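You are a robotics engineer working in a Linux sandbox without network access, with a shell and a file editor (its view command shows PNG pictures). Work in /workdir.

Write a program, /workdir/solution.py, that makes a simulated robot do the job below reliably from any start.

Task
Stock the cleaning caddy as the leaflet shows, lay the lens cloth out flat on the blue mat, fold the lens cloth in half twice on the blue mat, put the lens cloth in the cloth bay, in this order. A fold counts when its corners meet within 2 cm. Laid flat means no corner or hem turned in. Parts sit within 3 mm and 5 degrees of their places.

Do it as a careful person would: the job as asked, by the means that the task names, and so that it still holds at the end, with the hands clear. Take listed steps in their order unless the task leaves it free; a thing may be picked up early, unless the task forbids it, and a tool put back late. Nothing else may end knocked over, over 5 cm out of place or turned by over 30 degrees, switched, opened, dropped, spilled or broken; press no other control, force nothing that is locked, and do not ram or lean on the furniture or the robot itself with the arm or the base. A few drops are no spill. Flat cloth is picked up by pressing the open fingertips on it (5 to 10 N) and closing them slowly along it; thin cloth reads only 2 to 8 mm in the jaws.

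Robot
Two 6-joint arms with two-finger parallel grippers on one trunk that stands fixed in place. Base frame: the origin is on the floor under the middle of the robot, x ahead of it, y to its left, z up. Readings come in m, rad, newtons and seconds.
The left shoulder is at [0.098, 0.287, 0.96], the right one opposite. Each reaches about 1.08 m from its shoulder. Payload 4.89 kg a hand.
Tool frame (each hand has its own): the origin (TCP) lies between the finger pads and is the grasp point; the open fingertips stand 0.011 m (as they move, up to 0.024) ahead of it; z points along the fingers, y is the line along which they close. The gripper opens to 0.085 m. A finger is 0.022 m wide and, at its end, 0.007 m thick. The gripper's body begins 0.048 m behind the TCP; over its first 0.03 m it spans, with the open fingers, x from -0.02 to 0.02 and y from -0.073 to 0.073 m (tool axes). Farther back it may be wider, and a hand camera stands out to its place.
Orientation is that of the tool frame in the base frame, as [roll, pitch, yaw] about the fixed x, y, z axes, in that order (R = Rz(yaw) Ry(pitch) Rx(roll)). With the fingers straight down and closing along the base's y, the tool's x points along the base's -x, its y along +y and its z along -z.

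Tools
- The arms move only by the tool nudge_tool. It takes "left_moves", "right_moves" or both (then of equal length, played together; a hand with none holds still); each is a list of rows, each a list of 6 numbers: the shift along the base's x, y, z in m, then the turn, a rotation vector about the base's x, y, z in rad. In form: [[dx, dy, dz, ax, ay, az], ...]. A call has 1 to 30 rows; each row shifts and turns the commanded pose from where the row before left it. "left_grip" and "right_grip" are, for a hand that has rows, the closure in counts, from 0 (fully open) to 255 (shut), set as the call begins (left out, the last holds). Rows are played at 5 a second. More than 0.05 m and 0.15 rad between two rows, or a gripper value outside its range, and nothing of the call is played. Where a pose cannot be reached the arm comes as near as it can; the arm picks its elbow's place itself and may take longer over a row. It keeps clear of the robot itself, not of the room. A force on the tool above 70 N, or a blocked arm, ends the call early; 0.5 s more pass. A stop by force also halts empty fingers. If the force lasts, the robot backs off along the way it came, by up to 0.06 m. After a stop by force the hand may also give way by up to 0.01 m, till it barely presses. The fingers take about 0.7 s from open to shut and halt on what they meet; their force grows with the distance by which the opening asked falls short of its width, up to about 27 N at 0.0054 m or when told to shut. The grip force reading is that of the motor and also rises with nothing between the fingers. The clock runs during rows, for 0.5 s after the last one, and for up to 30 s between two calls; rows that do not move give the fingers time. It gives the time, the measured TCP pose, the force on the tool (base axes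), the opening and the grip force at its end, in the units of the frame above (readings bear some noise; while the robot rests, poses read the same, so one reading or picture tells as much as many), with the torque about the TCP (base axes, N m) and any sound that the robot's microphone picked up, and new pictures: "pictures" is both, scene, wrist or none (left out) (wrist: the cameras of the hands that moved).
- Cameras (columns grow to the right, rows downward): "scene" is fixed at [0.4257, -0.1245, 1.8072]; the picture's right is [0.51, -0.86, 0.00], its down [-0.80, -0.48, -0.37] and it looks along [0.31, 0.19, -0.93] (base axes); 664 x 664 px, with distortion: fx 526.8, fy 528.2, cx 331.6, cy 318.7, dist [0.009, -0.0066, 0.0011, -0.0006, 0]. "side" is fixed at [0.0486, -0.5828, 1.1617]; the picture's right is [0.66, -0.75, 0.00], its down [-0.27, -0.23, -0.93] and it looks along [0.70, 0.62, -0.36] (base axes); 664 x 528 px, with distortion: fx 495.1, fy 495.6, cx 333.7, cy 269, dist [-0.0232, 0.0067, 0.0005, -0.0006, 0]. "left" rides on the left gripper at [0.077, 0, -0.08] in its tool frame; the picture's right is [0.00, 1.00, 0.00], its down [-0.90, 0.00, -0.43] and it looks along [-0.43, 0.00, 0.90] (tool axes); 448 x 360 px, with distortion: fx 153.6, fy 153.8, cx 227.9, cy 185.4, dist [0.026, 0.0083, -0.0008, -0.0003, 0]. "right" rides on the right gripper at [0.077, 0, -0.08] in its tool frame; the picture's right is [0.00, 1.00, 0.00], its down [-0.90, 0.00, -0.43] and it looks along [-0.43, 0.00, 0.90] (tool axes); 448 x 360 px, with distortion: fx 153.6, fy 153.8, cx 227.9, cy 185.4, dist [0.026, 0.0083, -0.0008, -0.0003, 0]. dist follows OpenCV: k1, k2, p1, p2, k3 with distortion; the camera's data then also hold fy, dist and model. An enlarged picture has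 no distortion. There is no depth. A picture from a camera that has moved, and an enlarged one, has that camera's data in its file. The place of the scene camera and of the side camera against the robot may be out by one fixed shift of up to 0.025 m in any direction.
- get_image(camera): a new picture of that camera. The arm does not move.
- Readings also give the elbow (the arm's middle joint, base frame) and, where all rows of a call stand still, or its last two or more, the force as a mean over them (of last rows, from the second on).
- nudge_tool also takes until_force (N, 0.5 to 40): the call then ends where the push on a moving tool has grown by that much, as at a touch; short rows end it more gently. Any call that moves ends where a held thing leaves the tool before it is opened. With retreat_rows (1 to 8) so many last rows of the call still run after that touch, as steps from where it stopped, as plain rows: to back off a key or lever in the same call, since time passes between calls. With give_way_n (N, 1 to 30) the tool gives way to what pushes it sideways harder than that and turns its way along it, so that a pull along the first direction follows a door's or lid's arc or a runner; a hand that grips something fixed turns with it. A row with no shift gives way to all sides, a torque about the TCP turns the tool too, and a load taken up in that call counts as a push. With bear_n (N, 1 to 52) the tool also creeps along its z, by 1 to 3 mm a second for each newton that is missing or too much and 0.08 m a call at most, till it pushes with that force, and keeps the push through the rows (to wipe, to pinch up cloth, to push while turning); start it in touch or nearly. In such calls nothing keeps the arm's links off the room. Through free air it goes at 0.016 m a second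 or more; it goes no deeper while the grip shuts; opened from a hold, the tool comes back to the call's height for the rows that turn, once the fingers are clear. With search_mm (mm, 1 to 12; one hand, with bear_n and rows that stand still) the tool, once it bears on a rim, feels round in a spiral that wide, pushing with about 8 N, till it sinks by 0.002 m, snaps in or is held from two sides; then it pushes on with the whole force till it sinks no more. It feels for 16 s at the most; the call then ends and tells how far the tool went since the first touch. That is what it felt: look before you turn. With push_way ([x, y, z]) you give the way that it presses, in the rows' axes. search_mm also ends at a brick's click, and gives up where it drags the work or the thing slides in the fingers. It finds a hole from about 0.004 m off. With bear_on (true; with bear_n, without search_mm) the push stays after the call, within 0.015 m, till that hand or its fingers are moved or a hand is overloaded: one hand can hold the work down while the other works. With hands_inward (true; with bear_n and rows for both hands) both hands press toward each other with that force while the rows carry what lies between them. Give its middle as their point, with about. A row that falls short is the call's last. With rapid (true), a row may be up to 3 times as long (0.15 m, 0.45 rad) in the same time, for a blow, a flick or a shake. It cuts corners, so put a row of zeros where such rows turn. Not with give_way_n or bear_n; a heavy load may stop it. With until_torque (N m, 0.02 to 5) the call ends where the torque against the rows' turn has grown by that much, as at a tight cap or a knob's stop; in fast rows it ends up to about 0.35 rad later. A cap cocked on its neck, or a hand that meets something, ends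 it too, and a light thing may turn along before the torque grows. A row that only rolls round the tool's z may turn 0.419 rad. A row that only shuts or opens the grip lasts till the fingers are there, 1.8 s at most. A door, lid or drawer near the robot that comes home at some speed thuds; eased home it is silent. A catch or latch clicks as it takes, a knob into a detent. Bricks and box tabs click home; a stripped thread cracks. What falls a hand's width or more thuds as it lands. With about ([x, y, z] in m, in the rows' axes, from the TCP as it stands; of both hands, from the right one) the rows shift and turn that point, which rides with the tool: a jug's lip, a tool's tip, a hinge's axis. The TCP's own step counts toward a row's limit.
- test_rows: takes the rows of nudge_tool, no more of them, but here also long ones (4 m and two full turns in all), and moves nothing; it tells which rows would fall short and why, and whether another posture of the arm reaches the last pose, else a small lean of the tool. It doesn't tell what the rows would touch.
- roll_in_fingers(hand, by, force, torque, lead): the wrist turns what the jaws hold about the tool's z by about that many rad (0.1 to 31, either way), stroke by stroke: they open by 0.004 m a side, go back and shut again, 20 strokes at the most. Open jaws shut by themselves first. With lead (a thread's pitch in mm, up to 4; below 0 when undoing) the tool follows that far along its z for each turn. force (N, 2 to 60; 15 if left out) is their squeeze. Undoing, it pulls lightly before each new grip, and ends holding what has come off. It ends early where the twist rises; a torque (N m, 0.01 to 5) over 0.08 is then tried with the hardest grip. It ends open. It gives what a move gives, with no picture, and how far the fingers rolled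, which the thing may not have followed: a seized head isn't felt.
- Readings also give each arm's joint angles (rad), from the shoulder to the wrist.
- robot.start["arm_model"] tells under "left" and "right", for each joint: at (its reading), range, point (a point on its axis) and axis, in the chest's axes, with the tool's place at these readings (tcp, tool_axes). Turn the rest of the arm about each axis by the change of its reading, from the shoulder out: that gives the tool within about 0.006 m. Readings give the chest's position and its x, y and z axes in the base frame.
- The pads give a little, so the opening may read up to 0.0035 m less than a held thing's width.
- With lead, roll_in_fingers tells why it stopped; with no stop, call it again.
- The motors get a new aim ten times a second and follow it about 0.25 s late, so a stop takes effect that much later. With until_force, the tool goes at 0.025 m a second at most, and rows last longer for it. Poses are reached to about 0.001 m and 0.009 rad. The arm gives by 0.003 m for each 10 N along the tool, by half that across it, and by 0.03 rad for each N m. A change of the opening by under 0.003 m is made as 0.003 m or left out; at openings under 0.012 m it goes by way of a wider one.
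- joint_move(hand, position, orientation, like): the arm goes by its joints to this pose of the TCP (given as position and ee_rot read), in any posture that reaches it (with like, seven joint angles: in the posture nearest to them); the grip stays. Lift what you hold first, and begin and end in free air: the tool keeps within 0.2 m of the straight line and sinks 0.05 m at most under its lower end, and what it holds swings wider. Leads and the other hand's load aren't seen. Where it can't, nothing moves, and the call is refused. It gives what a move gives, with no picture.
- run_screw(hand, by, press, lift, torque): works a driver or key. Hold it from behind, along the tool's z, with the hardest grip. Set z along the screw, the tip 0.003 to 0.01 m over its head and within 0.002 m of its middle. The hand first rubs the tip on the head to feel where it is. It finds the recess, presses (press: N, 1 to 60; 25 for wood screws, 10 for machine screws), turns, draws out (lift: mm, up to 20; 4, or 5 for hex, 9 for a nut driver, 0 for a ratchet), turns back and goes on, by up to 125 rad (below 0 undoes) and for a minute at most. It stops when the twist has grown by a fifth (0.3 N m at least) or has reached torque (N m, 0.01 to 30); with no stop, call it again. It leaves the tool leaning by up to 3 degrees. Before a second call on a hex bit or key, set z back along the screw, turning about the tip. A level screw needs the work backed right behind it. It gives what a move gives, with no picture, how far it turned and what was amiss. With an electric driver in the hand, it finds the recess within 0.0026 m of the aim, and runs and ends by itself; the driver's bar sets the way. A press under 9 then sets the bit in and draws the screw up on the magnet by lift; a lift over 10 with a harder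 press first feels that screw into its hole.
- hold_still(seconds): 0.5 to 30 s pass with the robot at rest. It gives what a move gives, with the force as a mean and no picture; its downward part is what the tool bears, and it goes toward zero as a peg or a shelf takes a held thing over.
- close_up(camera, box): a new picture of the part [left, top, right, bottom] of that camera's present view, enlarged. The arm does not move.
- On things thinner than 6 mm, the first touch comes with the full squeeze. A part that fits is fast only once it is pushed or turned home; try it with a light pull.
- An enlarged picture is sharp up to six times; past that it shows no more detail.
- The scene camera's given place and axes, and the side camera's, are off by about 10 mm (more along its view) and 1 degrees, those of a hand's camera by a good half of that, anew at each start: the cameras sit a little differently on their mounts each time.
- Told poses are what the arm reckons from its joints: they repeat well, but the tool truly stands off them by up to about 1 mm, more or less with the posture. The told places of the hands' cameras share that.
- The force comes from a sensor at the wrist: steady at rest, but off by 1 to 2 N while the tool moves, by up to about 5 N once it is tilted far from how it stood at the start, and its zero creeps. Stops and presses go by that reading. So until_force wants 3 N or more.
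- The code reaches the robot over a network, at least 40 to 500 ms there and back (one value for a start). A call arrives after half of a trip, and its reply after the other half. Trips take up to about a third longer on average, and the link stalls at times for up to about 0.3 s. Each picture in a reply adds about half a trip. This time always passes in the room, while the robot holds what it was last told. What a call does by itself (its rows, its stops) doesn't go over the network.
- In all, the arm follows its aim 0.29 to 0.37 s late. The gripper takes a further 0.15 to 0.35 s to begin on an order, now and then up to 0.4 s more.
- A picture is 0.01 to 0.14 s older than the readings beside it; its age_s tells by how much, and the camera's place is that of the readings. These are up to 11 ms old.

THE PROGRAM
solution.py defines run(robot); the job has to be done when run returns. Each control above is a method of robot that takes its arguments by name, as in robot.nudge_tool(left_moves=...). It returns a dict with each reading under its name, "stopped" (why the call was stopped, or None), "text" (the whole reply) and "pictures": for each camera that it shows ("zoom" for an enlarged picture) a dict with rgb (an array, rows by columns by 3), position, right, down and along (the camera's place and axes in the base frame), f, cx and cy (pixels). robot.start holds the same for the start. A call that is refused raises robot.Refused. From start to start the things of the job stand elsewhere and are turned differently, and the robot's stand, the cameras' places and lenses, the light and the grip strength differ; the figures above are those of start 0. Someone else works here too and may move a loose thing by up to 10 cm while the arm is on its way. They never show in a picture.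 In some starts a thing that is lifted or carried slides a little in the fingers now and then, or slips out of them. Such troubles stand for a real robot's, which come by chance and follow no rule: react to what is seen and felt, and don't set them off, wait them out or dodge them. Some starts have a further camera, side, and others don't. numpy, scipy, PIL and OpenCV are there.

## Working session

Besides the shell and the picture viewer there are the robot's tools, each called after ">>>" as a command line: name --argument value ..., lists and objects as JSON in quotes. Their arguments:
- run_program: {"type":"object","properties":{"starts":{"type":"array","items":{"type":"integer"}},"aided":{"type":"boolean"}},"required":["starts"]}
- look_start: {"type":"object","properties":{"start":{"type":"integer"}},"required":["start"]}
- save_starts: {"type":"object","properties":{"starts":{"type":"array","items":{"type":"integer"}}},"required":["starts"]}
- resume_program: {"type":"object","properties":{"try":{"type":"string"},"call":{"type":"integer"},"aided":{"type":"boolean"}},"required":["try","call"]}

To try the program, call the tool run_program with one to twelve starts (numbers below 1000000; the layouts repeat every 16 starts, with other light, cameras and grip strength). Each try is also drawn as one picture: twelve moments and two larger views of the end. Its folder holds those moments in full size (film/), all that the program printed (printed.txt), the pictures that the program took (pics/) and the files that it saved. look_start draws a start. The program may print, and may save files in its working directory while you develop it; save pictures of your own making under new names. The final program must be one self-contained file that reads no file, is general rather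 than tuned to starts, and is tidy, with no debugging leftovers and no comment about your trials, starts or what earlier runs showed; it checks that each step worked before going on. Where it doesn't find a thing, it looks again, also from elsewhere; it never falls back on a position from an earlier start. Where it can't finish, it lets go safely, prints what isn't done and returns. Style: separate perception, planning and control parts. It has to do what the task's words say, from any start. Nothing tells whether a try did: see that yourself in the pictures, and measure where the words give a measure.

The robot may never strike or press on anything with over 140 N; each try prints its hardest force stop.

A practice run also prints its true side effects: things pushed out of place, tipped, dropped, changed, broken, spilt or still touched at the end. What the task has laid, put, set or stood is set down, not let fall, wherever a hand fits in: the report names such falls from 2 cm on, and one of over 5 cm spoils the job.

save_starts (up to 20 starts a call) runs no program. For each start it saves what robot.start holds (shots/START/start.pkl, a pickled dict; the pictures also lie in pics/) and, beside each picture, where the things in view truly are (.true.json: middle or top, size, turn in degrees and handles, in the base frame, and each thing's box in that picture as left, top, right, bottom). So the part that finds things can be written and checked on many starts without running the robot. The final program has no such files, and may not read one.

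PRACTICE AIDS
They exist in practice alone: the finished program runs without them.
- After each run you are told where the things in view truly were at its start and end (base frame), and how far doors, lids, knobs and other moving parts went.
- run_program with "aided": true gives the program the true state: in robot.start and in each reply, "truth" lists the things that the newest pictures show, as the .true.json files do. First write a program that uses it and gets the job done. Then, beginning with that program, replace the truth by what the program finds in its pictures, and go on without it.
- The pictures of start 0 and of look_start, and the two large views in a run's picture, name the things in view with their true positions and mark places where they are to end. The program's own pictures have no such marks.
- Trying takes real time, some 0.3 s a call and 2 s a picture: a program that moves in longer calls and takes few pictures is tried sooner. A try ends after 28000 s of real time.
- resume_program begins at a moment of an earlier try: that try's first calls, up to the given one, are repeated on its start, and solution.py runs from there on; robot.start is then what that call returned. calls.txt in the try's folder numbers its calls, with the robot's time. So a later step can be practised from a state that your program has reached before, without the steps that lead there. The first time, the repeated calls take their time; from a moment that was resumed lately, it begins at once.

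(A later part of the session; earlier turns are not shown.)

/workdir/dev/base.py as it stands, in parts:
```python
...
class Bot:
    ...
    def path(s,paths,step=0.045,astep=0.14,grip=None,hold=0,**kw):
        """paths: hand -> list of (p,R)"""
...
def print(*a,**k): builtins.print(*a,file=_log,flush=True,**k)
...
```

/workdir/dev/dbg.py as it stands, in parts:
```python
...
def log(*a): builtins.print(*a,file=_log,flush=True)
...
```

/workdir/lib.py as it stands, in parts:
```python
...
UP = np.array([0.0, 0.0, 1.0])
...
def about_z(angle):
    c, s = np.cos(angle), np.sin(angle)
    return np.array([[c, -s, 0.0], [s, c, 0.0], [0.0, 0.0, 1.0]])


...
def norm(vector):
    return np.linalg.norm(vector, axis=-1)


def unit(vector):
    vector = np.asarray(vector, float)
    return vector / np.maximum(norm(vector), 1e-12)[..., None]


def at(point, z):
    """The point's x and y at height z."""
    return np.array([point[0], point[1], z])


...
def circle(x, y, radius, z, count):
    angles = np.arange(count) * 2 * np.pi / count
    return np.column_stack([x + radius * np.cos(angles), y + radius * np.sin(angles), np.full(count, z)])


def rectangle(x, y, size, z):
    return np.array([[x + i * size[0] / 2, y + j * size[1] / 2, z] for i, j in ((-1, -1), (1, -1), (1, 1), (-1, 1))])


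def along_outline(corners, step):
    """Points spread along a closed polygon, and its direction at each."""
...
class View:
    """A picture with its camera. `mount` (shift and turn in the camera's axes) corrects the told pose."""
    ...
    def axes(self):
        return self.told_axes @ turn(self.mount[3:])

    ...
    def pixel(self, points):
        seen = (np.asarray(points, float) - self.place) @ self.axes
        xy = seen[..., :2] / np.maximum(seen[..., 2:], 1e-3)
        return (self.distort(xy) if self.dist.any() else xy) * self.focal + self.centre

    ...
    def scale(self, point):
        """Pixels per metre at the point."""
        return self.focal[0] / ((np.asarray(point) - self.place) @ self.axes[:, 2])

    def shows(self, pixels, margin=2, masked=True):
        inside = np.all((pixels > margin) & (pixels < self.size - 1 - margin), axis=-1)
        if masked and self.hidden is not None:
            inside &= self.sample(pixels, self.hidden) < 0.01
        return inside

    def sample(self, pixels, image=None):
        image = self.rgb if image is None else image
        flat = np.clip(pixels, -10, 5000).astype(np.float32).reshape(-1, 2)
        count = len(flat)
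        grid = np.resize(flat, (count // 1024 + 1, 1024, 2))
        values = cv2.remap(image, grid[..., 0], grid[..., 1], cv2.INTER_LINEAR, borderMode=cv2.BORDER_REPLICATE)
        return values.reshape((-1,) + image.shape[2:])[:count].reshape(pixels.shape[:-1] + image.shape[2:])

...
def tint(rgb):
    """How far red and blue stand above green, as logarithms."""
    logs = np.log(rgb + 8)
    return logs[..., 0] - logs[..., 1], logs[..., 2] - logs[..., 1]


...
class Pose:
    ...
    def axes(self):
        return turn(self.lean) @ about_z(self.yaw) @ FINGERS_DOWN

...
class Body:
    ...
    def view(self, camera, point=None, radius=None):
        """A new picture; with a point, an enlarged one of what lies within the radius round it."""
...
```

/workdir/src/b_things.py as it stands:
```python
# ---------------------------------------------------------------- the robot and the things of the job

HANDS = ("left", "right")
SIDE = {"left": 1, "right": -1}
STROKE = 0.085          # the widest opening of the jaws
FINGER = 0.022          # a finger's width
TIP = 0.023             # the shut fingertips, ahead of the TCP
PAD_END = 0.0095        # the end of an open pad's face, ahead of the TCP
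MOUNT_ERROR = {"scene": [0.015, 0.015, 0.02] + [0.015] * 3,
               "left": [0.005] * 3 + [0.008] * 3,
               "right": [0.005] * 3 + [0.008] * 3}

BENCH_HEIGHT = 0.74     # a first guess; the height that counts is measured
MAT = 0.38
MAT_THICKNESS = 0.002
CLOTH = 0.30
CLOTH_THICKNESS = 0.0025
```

View /workdir/v/a.png

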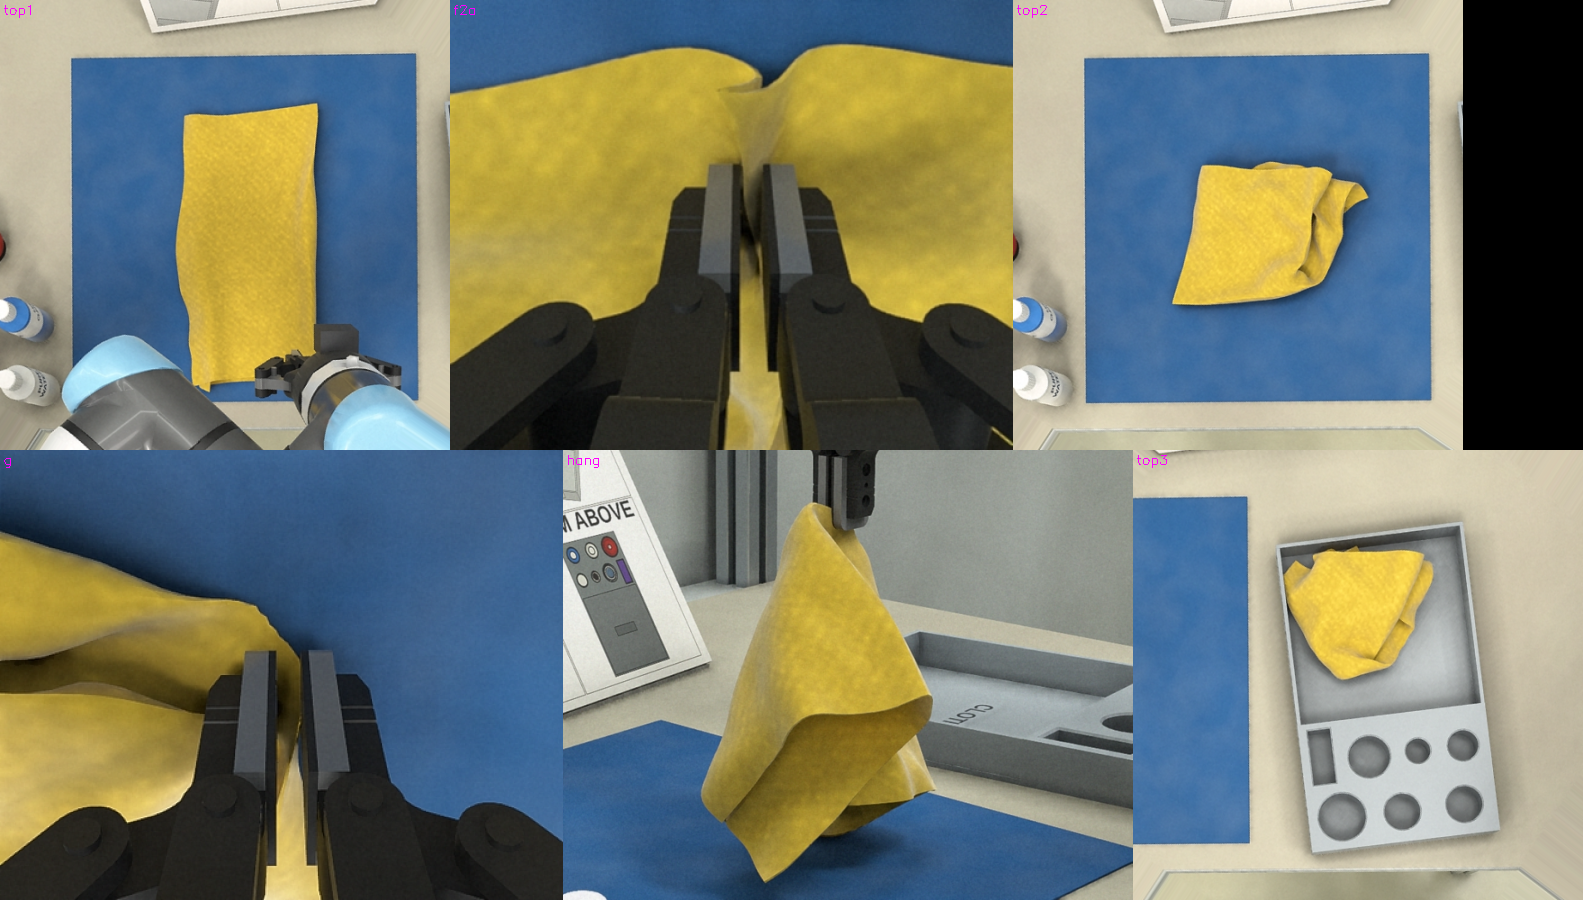

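```bash
cd /workdir; which gcc cc g++ clang; cat > dev/t6.py <<'E'
import sys; sys.path.insert(0,'/workdir')
from lib import *
import pickle,glob
ims=[]
for f in sorted(glob.glob('runs/019_start78/side_*.pkl')):
    t,p=pickle.load(open(f,'rb')); v=View(p,np.zeros(6)); c=at(t['centre'],0.74); d=c-v.place; r=unit(np.cross(d,UP)); print(t['name'],t['size'],np.degrees(np.arcsin(-unit(d+UP*0.04)[2])))
    X,Z=np.meshgrid(np.arange(-0.045,0.045,0.0002),np.arange(0.14,-0.03,-0.0002)); im=v.sample(v.pixel(c+X[...,None]*r+Z[...,None]*UP)).astype(np.uint8)
    for k in range(0,850,50): im[k,:,:]=im[k]*0.5+np.array([0,127,127])
    for k in range(25,450,50): im[:,k,:]=im[:,k]*0.5+np.array([0,127,127])
    ims.append(im)
cv2.imwrite('v/a.png',np.vstack([np.hstack(ims[:4]),np.hstack(ims[4:]+[ims[0]*0])])[:,:,::-1])
E
python3 dev/t6.py
```

```text
air blower [0.048, 0.048, 0.122] 23.49920972817938
lens brush [0.024, 0.024, 0.094] 27.05619628787182
lens cleaner bottle [0.036, 0.036, 0.091] 24.550680474874547
lens tissue pack [0.056, 0.022, 0.072] 26.468154249527135
loupe [0.042, 0.042, 0.055] 26.761200166430356
rinse bottle [0.036, 0.036, 0.091] 26.032269958538016
swab tube [0.031, 0.031, 0.084] 30.8771087215341which: no gcc in (/usr/local/sbin:/usr/local/bin:/usr/sbin:/usr/bin:/sbin:/bin)
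which: no cc in (/usr/local/sbin:/usr/local/bin:/usr/sbin:/usr/bin:/sbin:/bin)
which: no g++ in (/usr/local/sbin:/usr/local/bin:/usr/sbin:/usr/bin:/sbin:/bin)
which: no clang in (/usr/local/sbin:/usr/local/bin:/usr/sbin:/usr/bin:/sbin:/bin)
```

View /workdir/v/a.png

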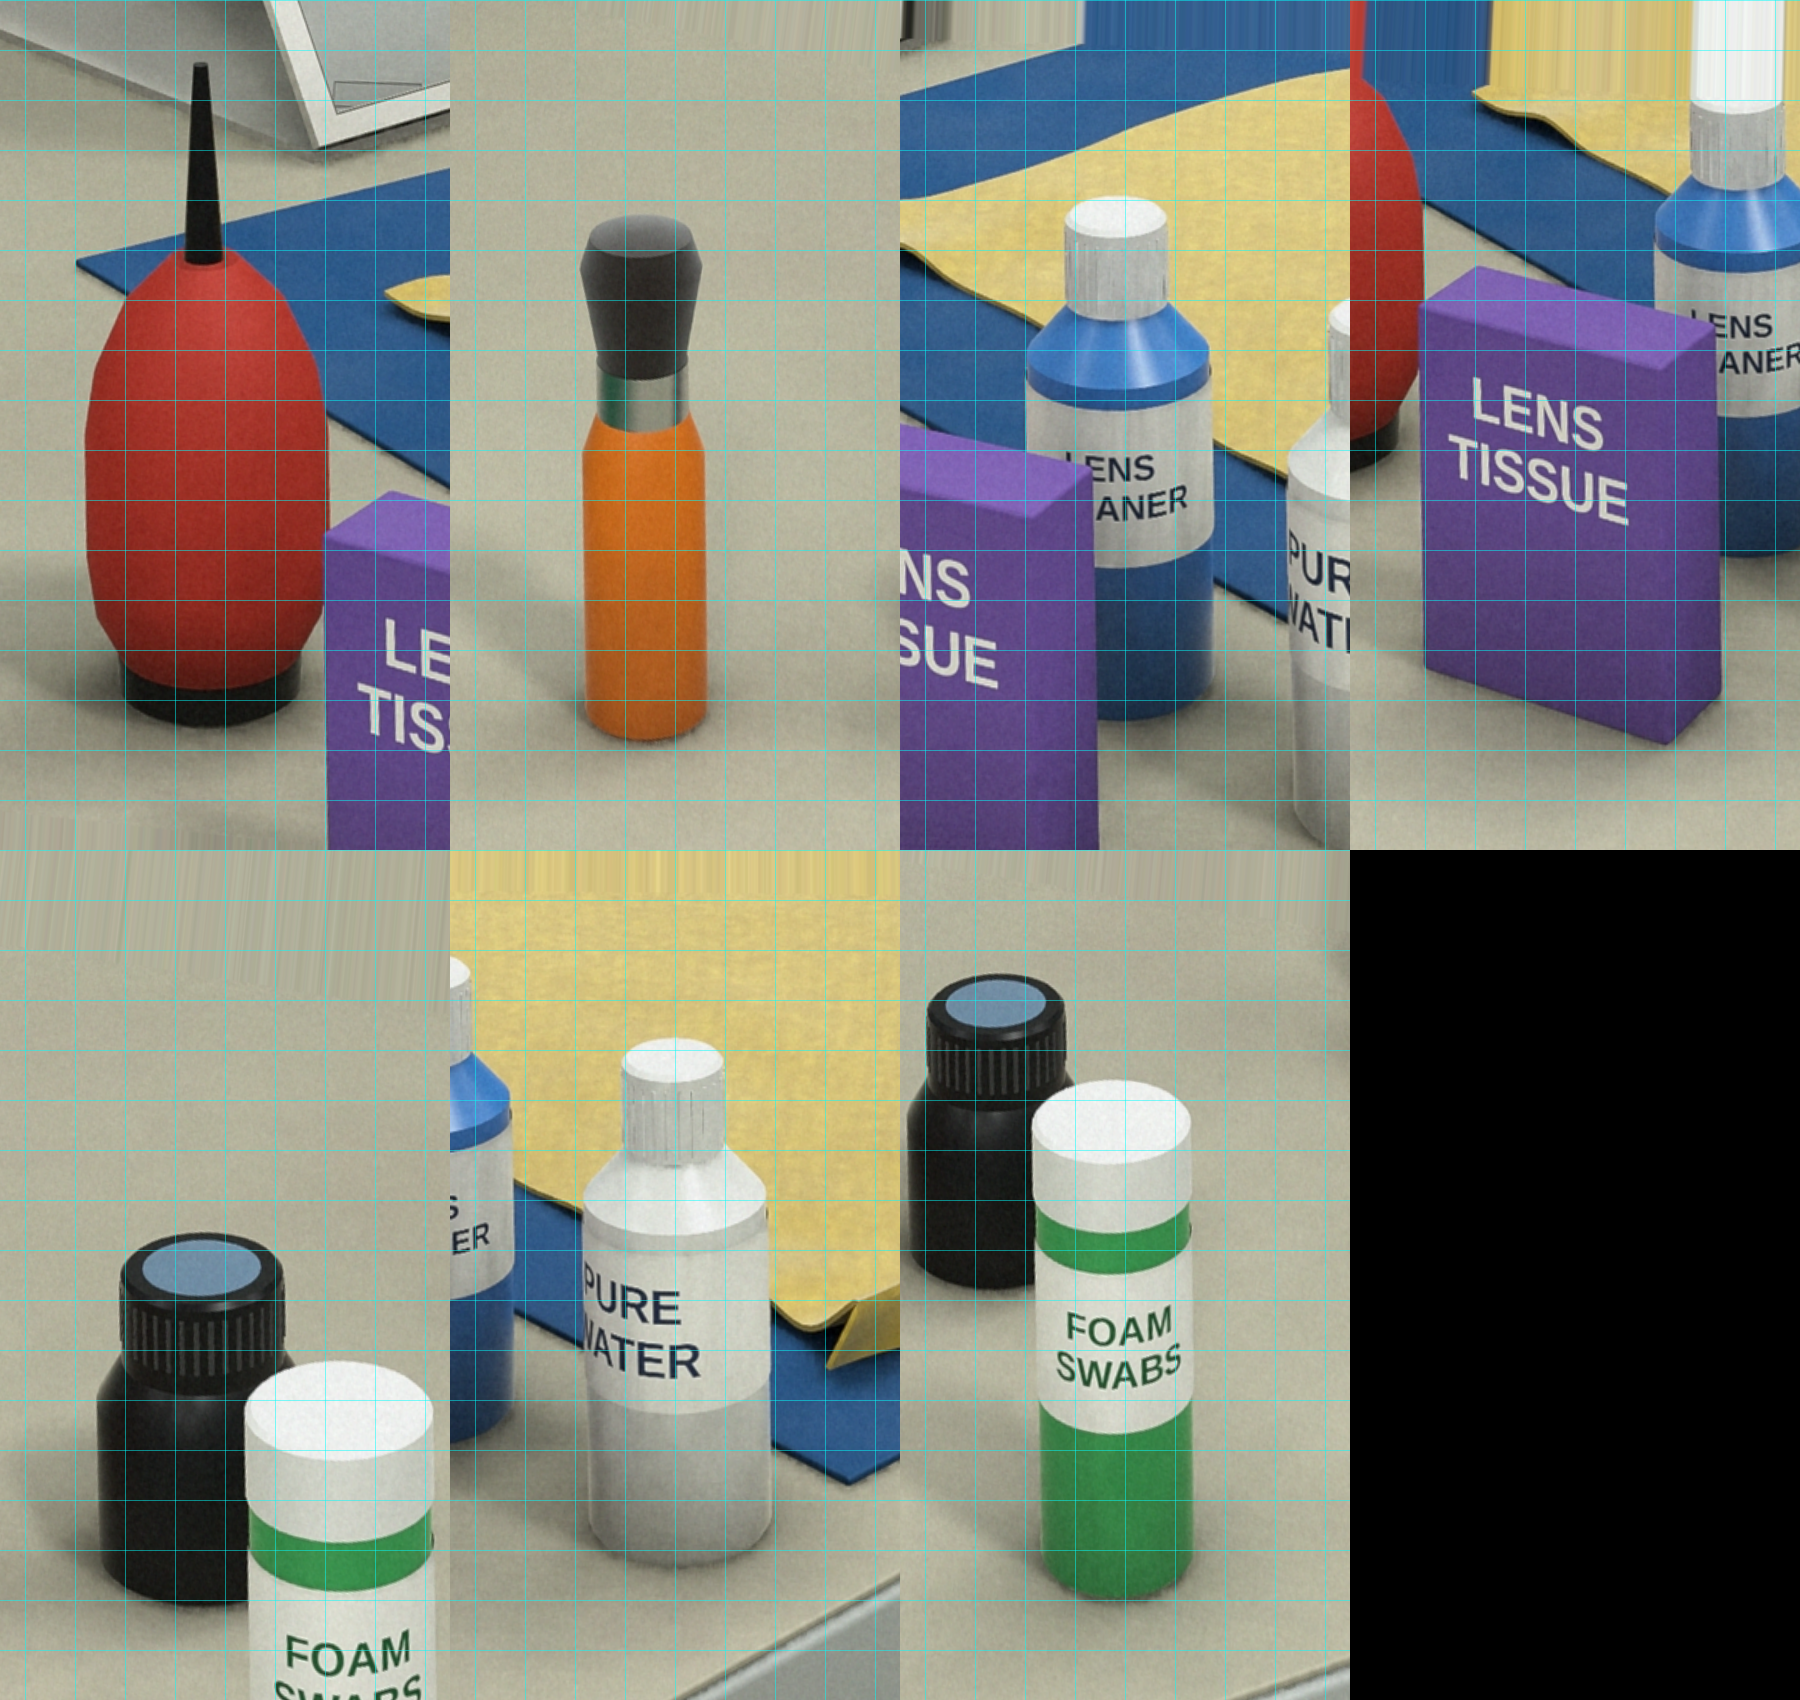

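```bash
cd /workdir; cat >> src/b_things.py <<'E'
CADDY = (0.20, 0.33)    # its own y runs from the cloth bay to the wells
CADDY_HEIGHT = 0.030
BAY = (0.192, 0.1895)
BAY_MIDDLE = -0.0663
BAY_FLOOR = 0.004
WELL_DEPTH = 0.025


@dataclass(frozen=True)
class Kind:
    """A part for the caddy. Its shape is a stack of convex pieces, each a colour and rings of (height, radius)."""
    name: str
    well: tuple             # its place in the caddy's frame, as the leaflet shows it
    pieces: tuple
    grip_height: float      # of the fingertips over its foot
    grip_width: float
    length: float = 0.0     # of a box, along its own y; the radii are then half its thickness

    @property
    def height(self):
        return self.pieces[-1][1][-1][0]

    @property
    def radius(self):
        return max(radius for _, rings in self.pieces for _, radius in rings)


def bottle(colour):
    return ((colour, ((0, 0.018), (0.029, 0.018))), ("white", ((0.029, 0.018), (0.060, 0.018))),
            (colour, ((0.060, 0.018), (0.064, 0.018), (0.075, 0.010))), ("white", ((0.075, 0.010), (0.091, 0.0097))))


KINDS = (   # in the leaflet's order
    Kind("air blower", (0.064, 0.131), (
        ("red", ((0.006, 0.018), (0.015, 0.022), (0.028, 0.024), (0.048, 0.024), (0.060, 0.0225), (0.074, 0.0155),
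                 (0.0835, 0.006))), ("black", ((0.0835, 0.004), (0.122, 0.0015)))), 0.086, 0.007),
    Kind("rinse bottle", (0.0, 0.133), bottle("white"), 0.036, 0.036),
    Kind("lens cleaner bottle", (-0.066, 0.133), bottle("blue"), 0.036, 0.036),
    Kind("loupe", (0.028, 0.071), (
        ("black", ((0, 0.021), (0.030, 0.021), (0.038, 0.016))), ("black", ((0.038, 0.016), (0.0545, 0.0158))),
        ("glass", ((0.0545, 0.0115), (0.055, 0.0115)))), 0.036, 0.032),
    Kind("lens brush", (-0.024, 0.071), (
        ("orange", ((0, 0.012), (0.051, 0.012), (0.060, 0.009))), ("metal", ((0.060, 0.009), (0.070, 0.009))),
        ("grey", ((0.070, 0.009), (0.088, 0.012), (0.094, 0.0105)))), 0.034, 0.024),
    Kind("swab tube", (-0.072, 0.071), (
        ("green", ((0, 0.015), (0.030, 0.015))), ("white", ((0.030, 0.015), (0.062, 0.015))),
        ("green", ((0.062, 0.015), (0.070, 0.015))), ("white", ((0.070, 0.0155), (0.084, 0.0153)))), 0.046, 0.031),
    Kind("lens tissue pack", (0.078, 0.065), (("purple", ((0, 0.011), (0.072, 0.011))),), 0.040, 0.022, 0.056),
)

E
cat > src/f_parts.py <<'E'

# ---------------------------------------------------------------- perception: the parts

@dataclass
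class Part:
    kind: Kind
    foot: np.ndarray
    axes: np.ndarray = field(default_factory=lambda: np.eye(3))
    score: float = 0.0

    def ring(self, height, radius, count=32):
        if self.kind.length:
            points = along_outline(rectangle(0, 0, (2 * radius, self.kind.length), height), 0.004)[0]
            points = np.vstack([points, rectangle(0, 0, (2 * radius, self.kind.length), height)])
        else:
            points = circle(0, 0, radius, height, count)
        return self.foot + points @ self.axes.T

    def pieces(self):
        return [(colour, np.vstack([self.ring(*ring) for ring in rings])) for colour, rings in self.kind.pieces]

    def shifted(self, shift):
        return Part(self.kind, self.foot + shift, self.axes)


def drawing(part, view):
    """The part's pieces as the view sees them, farthest first: colour, outline in space, outline in the picture."""
    pieces = part.pieces()
    if (view.place - part.foot) @ part.axes[:, 2] < 0:
        pieces.reverse()
    drawn = []
    for colour, points in pieces:
        pixels = view.pixel(points).astype(np.float32)
        hull = cv2.convexHull(pixels, returnPoints=False)[:, 0]
        drawn.append((colour, points[hull], pixels[hull]))
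    return drawn


def covered(pixels, hull):
    sides = np.roll(hull, -1, axis=0) - hull
    ways = pixels[:, None] - hull
    return np.all(sides[:, 0] * ways[..., 1] - sides[:, 1] * ways[..., 0] > -0.3 * norm(sides), axis=1)


def visible_outline(part, view):
    """Points and directions of the edges between the part's colours and round it."""
    drawn, points, directions = drawing(part, view), [], []
    for k, (colour, outline, hull) in enumerate(drawn):
        spots, ways = spread_along(outline, hull, 0.003 * view.scale(part.foot))
        pixels = view.pixel(spots)
        free = np.ones(len(spots), bool)
        for j, (other, _, other_hull) in enumerate(drawn):
            if j > k or (j < k and other == colour):
                free &= ~covered(pixels, other_hull)
        points.append(spots[free])
        directions.append(ways[free])
    return np.vstack(points), np.vstack(directions)


def spread_along(outline, pixels, step):
    """Points of a closed outline that lie `step` pixels apart in the picture, and its direction there."""
    lengths = np.r_[0, np.cumsum(norm(np.roll(pixels, -1, axis=0) - pixels))]
    marks = np.arange(step / 2, lengths[-1], step)
    side = np.searchsorted(lengths, marks) - 1
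    ways = np.roll(outline, -1, axis=0)[side] - outline[side]
    return outline[side] + ways * ((marks - lengths[side]) / np.diff(lengths)[side])[:, None], unit(ways)


def paint(part, view):
    """Pixels spread over the part, and the colour that each should have."""
    drawn = drawing(part, view)
    corners = np.vstack([hull for _, _, hull in drawn])
    step = 0.0025 * view.scale(part.foot)
    low, high = corners.min(axis=0), corners.max(axis=0)
    pixels = np.stack(np.meshgrid(*(np.arange(a, b, step) for a, b in zip(low, high))), axis=-1).reshape(-1, 2)
    colours = np.full(len(pixels), "", object)
    for colour, _, hull in drawn:
        colours[covered(pixels, hull)] = colour
    keep = (colours != "") & view.shows(pixels)
    return pixels[keep], colours[keep]

E
cat >> src/d_view.py <<'E'

def bench_colour(rgb):
    """The colour of the bench: the middle one of the picture's pale pixels."""
    pixels = rgb[::4, ::4].reshape(-1, 3)
    red, blue = tint(pixels)
    pale = pixels[(abs(red) < 0.22) & (blue > -0.35) & (blue < 0.06) & (pixels.mean(axis=1) > 70)]
    return np.median(pale if len(pale) > 50 else pixels, axis=0)


def shades(rgb, bench):
    """Brightness, redness and blueness against the bench's colour."""
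    logs = np.log((rgb + 8) / (bench + 8))
    return np.stack([logs.mean(axis=-1), logs[..., 0] - logs[..., 1], logs[..., 2] - logs[..., 1]], axis=-1)

E
cat src/*.py > lib.py
cat > dev/t7.py <<'E'
import sys; sys.path.insert(0,'/workdir')
from lib import *
import pickle,collections
np.set_printoptions(precision=2,suppress=True,linewidth=170)
S=collections.defaultdict(list); ims=[]
for s in (16,19,22,24,29,31):
    D=pickle.load(open(f'/tmp/d{s}.pkl','rb'))
    for cam,v in (('scene',View(D['z_items'],D['mounts']['scene'])),('left',View(D['near_left'][2],D['mounts']['left']))):
        B=bench_colour(v.rgb); im=v.rgb.astype(np.uint8).copy(); print(s,cam,B)
        for k in KINDS:
            t=D['truth'][k.name]; p=Part(k,at(t['centre'],0.74),about_z(np.radians(t['yaw']+90)))
            px,c=paint(p,v)
            if len(px)<10: continue
            f=shades(v.sample(px),B)
            for col in set(c): S[k.name[:12],col].append(f[c==col])
            P,d=visible_outline(p,v)
            for u in v.pixel(P): cv2.circle(im,tuple(np.int32(u*16)),10,(255,0,255),-1,cv2.LINE_AA,4)
        if cam=='scene':
            ims.append(im); g=np.random.rand(300,3)*[0.1,0.1,0]+[*D['mat'][:2],0.742]; S['mat','b'].append(shades(v.sample(v.pixel(g)),B))
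            S['cloth','y'].append(shades(v.sample(v.pixel(np.random.rand(300,3)*[.04,.04,0]+D['truth']['lens cloth']['centre'])),B))
for k,x in S.items():
    x=np.vstack(x); print(k,np.percentile(x,[15,50,85],axis=0).T.ravel())
cv2.imwrite('v/a.png',np.vstack([np.hstack(ims[:3]),np.hstack(ims[3:])])[:,:,::-1])
E
python3 dev/t7.py
```

```text
16 scene [178. 175. 155.]
16 left [177. 171. 149.]
19 scene [168. 157. 136.]
19 left [176. 175. 151.]
22 scene [162. 164. 145.]
22 left [143. 140. 120.]
24 scene [163. 159. 139.]
24 left [175. 168. 146.]
29 scene [154. 150. 129.]
29 left [168. 168. 145.]
31 scene [145. 143. 129.]
31 left [159. 157. 143.]
('air blower', 'black') [-1.69 -1.28 -0.88 -0.07  0.    0.6  -0.09  0.01  0.05]
('air blower', 'red') [-1.12 -0.85 -0.65  0.49  1.03  1.08 -0.1  -0.06 -0.01]
('rinse bottle', 'white') [-0.01  0.22  0.37 -0.03 -0.02 -0.    0.05  0.08  0.1 ]
('lens cleaner', 'white') [-1.14  0.08  0.4  -0.04 -0.02  0.01  0.05  0.08  0.12]
('lens cleaner', 'blue') [-0.82 -0.37 -0.2  -0.59 -0.23 -0.01  0.08  0.36  0.54]
('loupe', 'glass') [-0.37 -0.22 -0.08 -0.25 -0.22 -0.16  0.23  0.27  0.3 ]
('loupe', 'black') [-1.73 -1.39 -0.73 -0.04 -0.    0.03 -0.01  0.03  0.14]
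('lens brush', 'orange') [-0.81 -0.61 -0.34  0.24  0.52  0.59 -0.75 -0.51 -0.09]
('lens brush', 'grey') [-1.02 -0.82 -0.34 -0.01  0.02  0.04  0.03  0.07  0.09]
('lens brush', 'metal') [-0.49 -0.29 -0.2  -0.01  0.04  0.24 -0.16 -0.01  0.06]
('swab tube', 'white') [-0.28  0.15  0.38 -0.04 -0.02 -0.    0.02  0.08  0.1 ]
('swab tube', 'green') [-0.86 -0.64 -0.33 -0.63 -0.37 -0.1  -0.39 -0.26 -0.07]
('lens tissue ', 'purple') [-0.75 -0.41 -0.21  0.07  0.2   0.24  0.25  0.59  0.7 ]
('mat', 'b') [-0.59 -0.55 -0.52 -0.53 -0.48 -0.46  0.48  0.49  0.51]
('cloth', 'y') [-0.28 -0.25 -0.21  0.13  0.14  0.15 -0.89 -0.87 -0.85]
```

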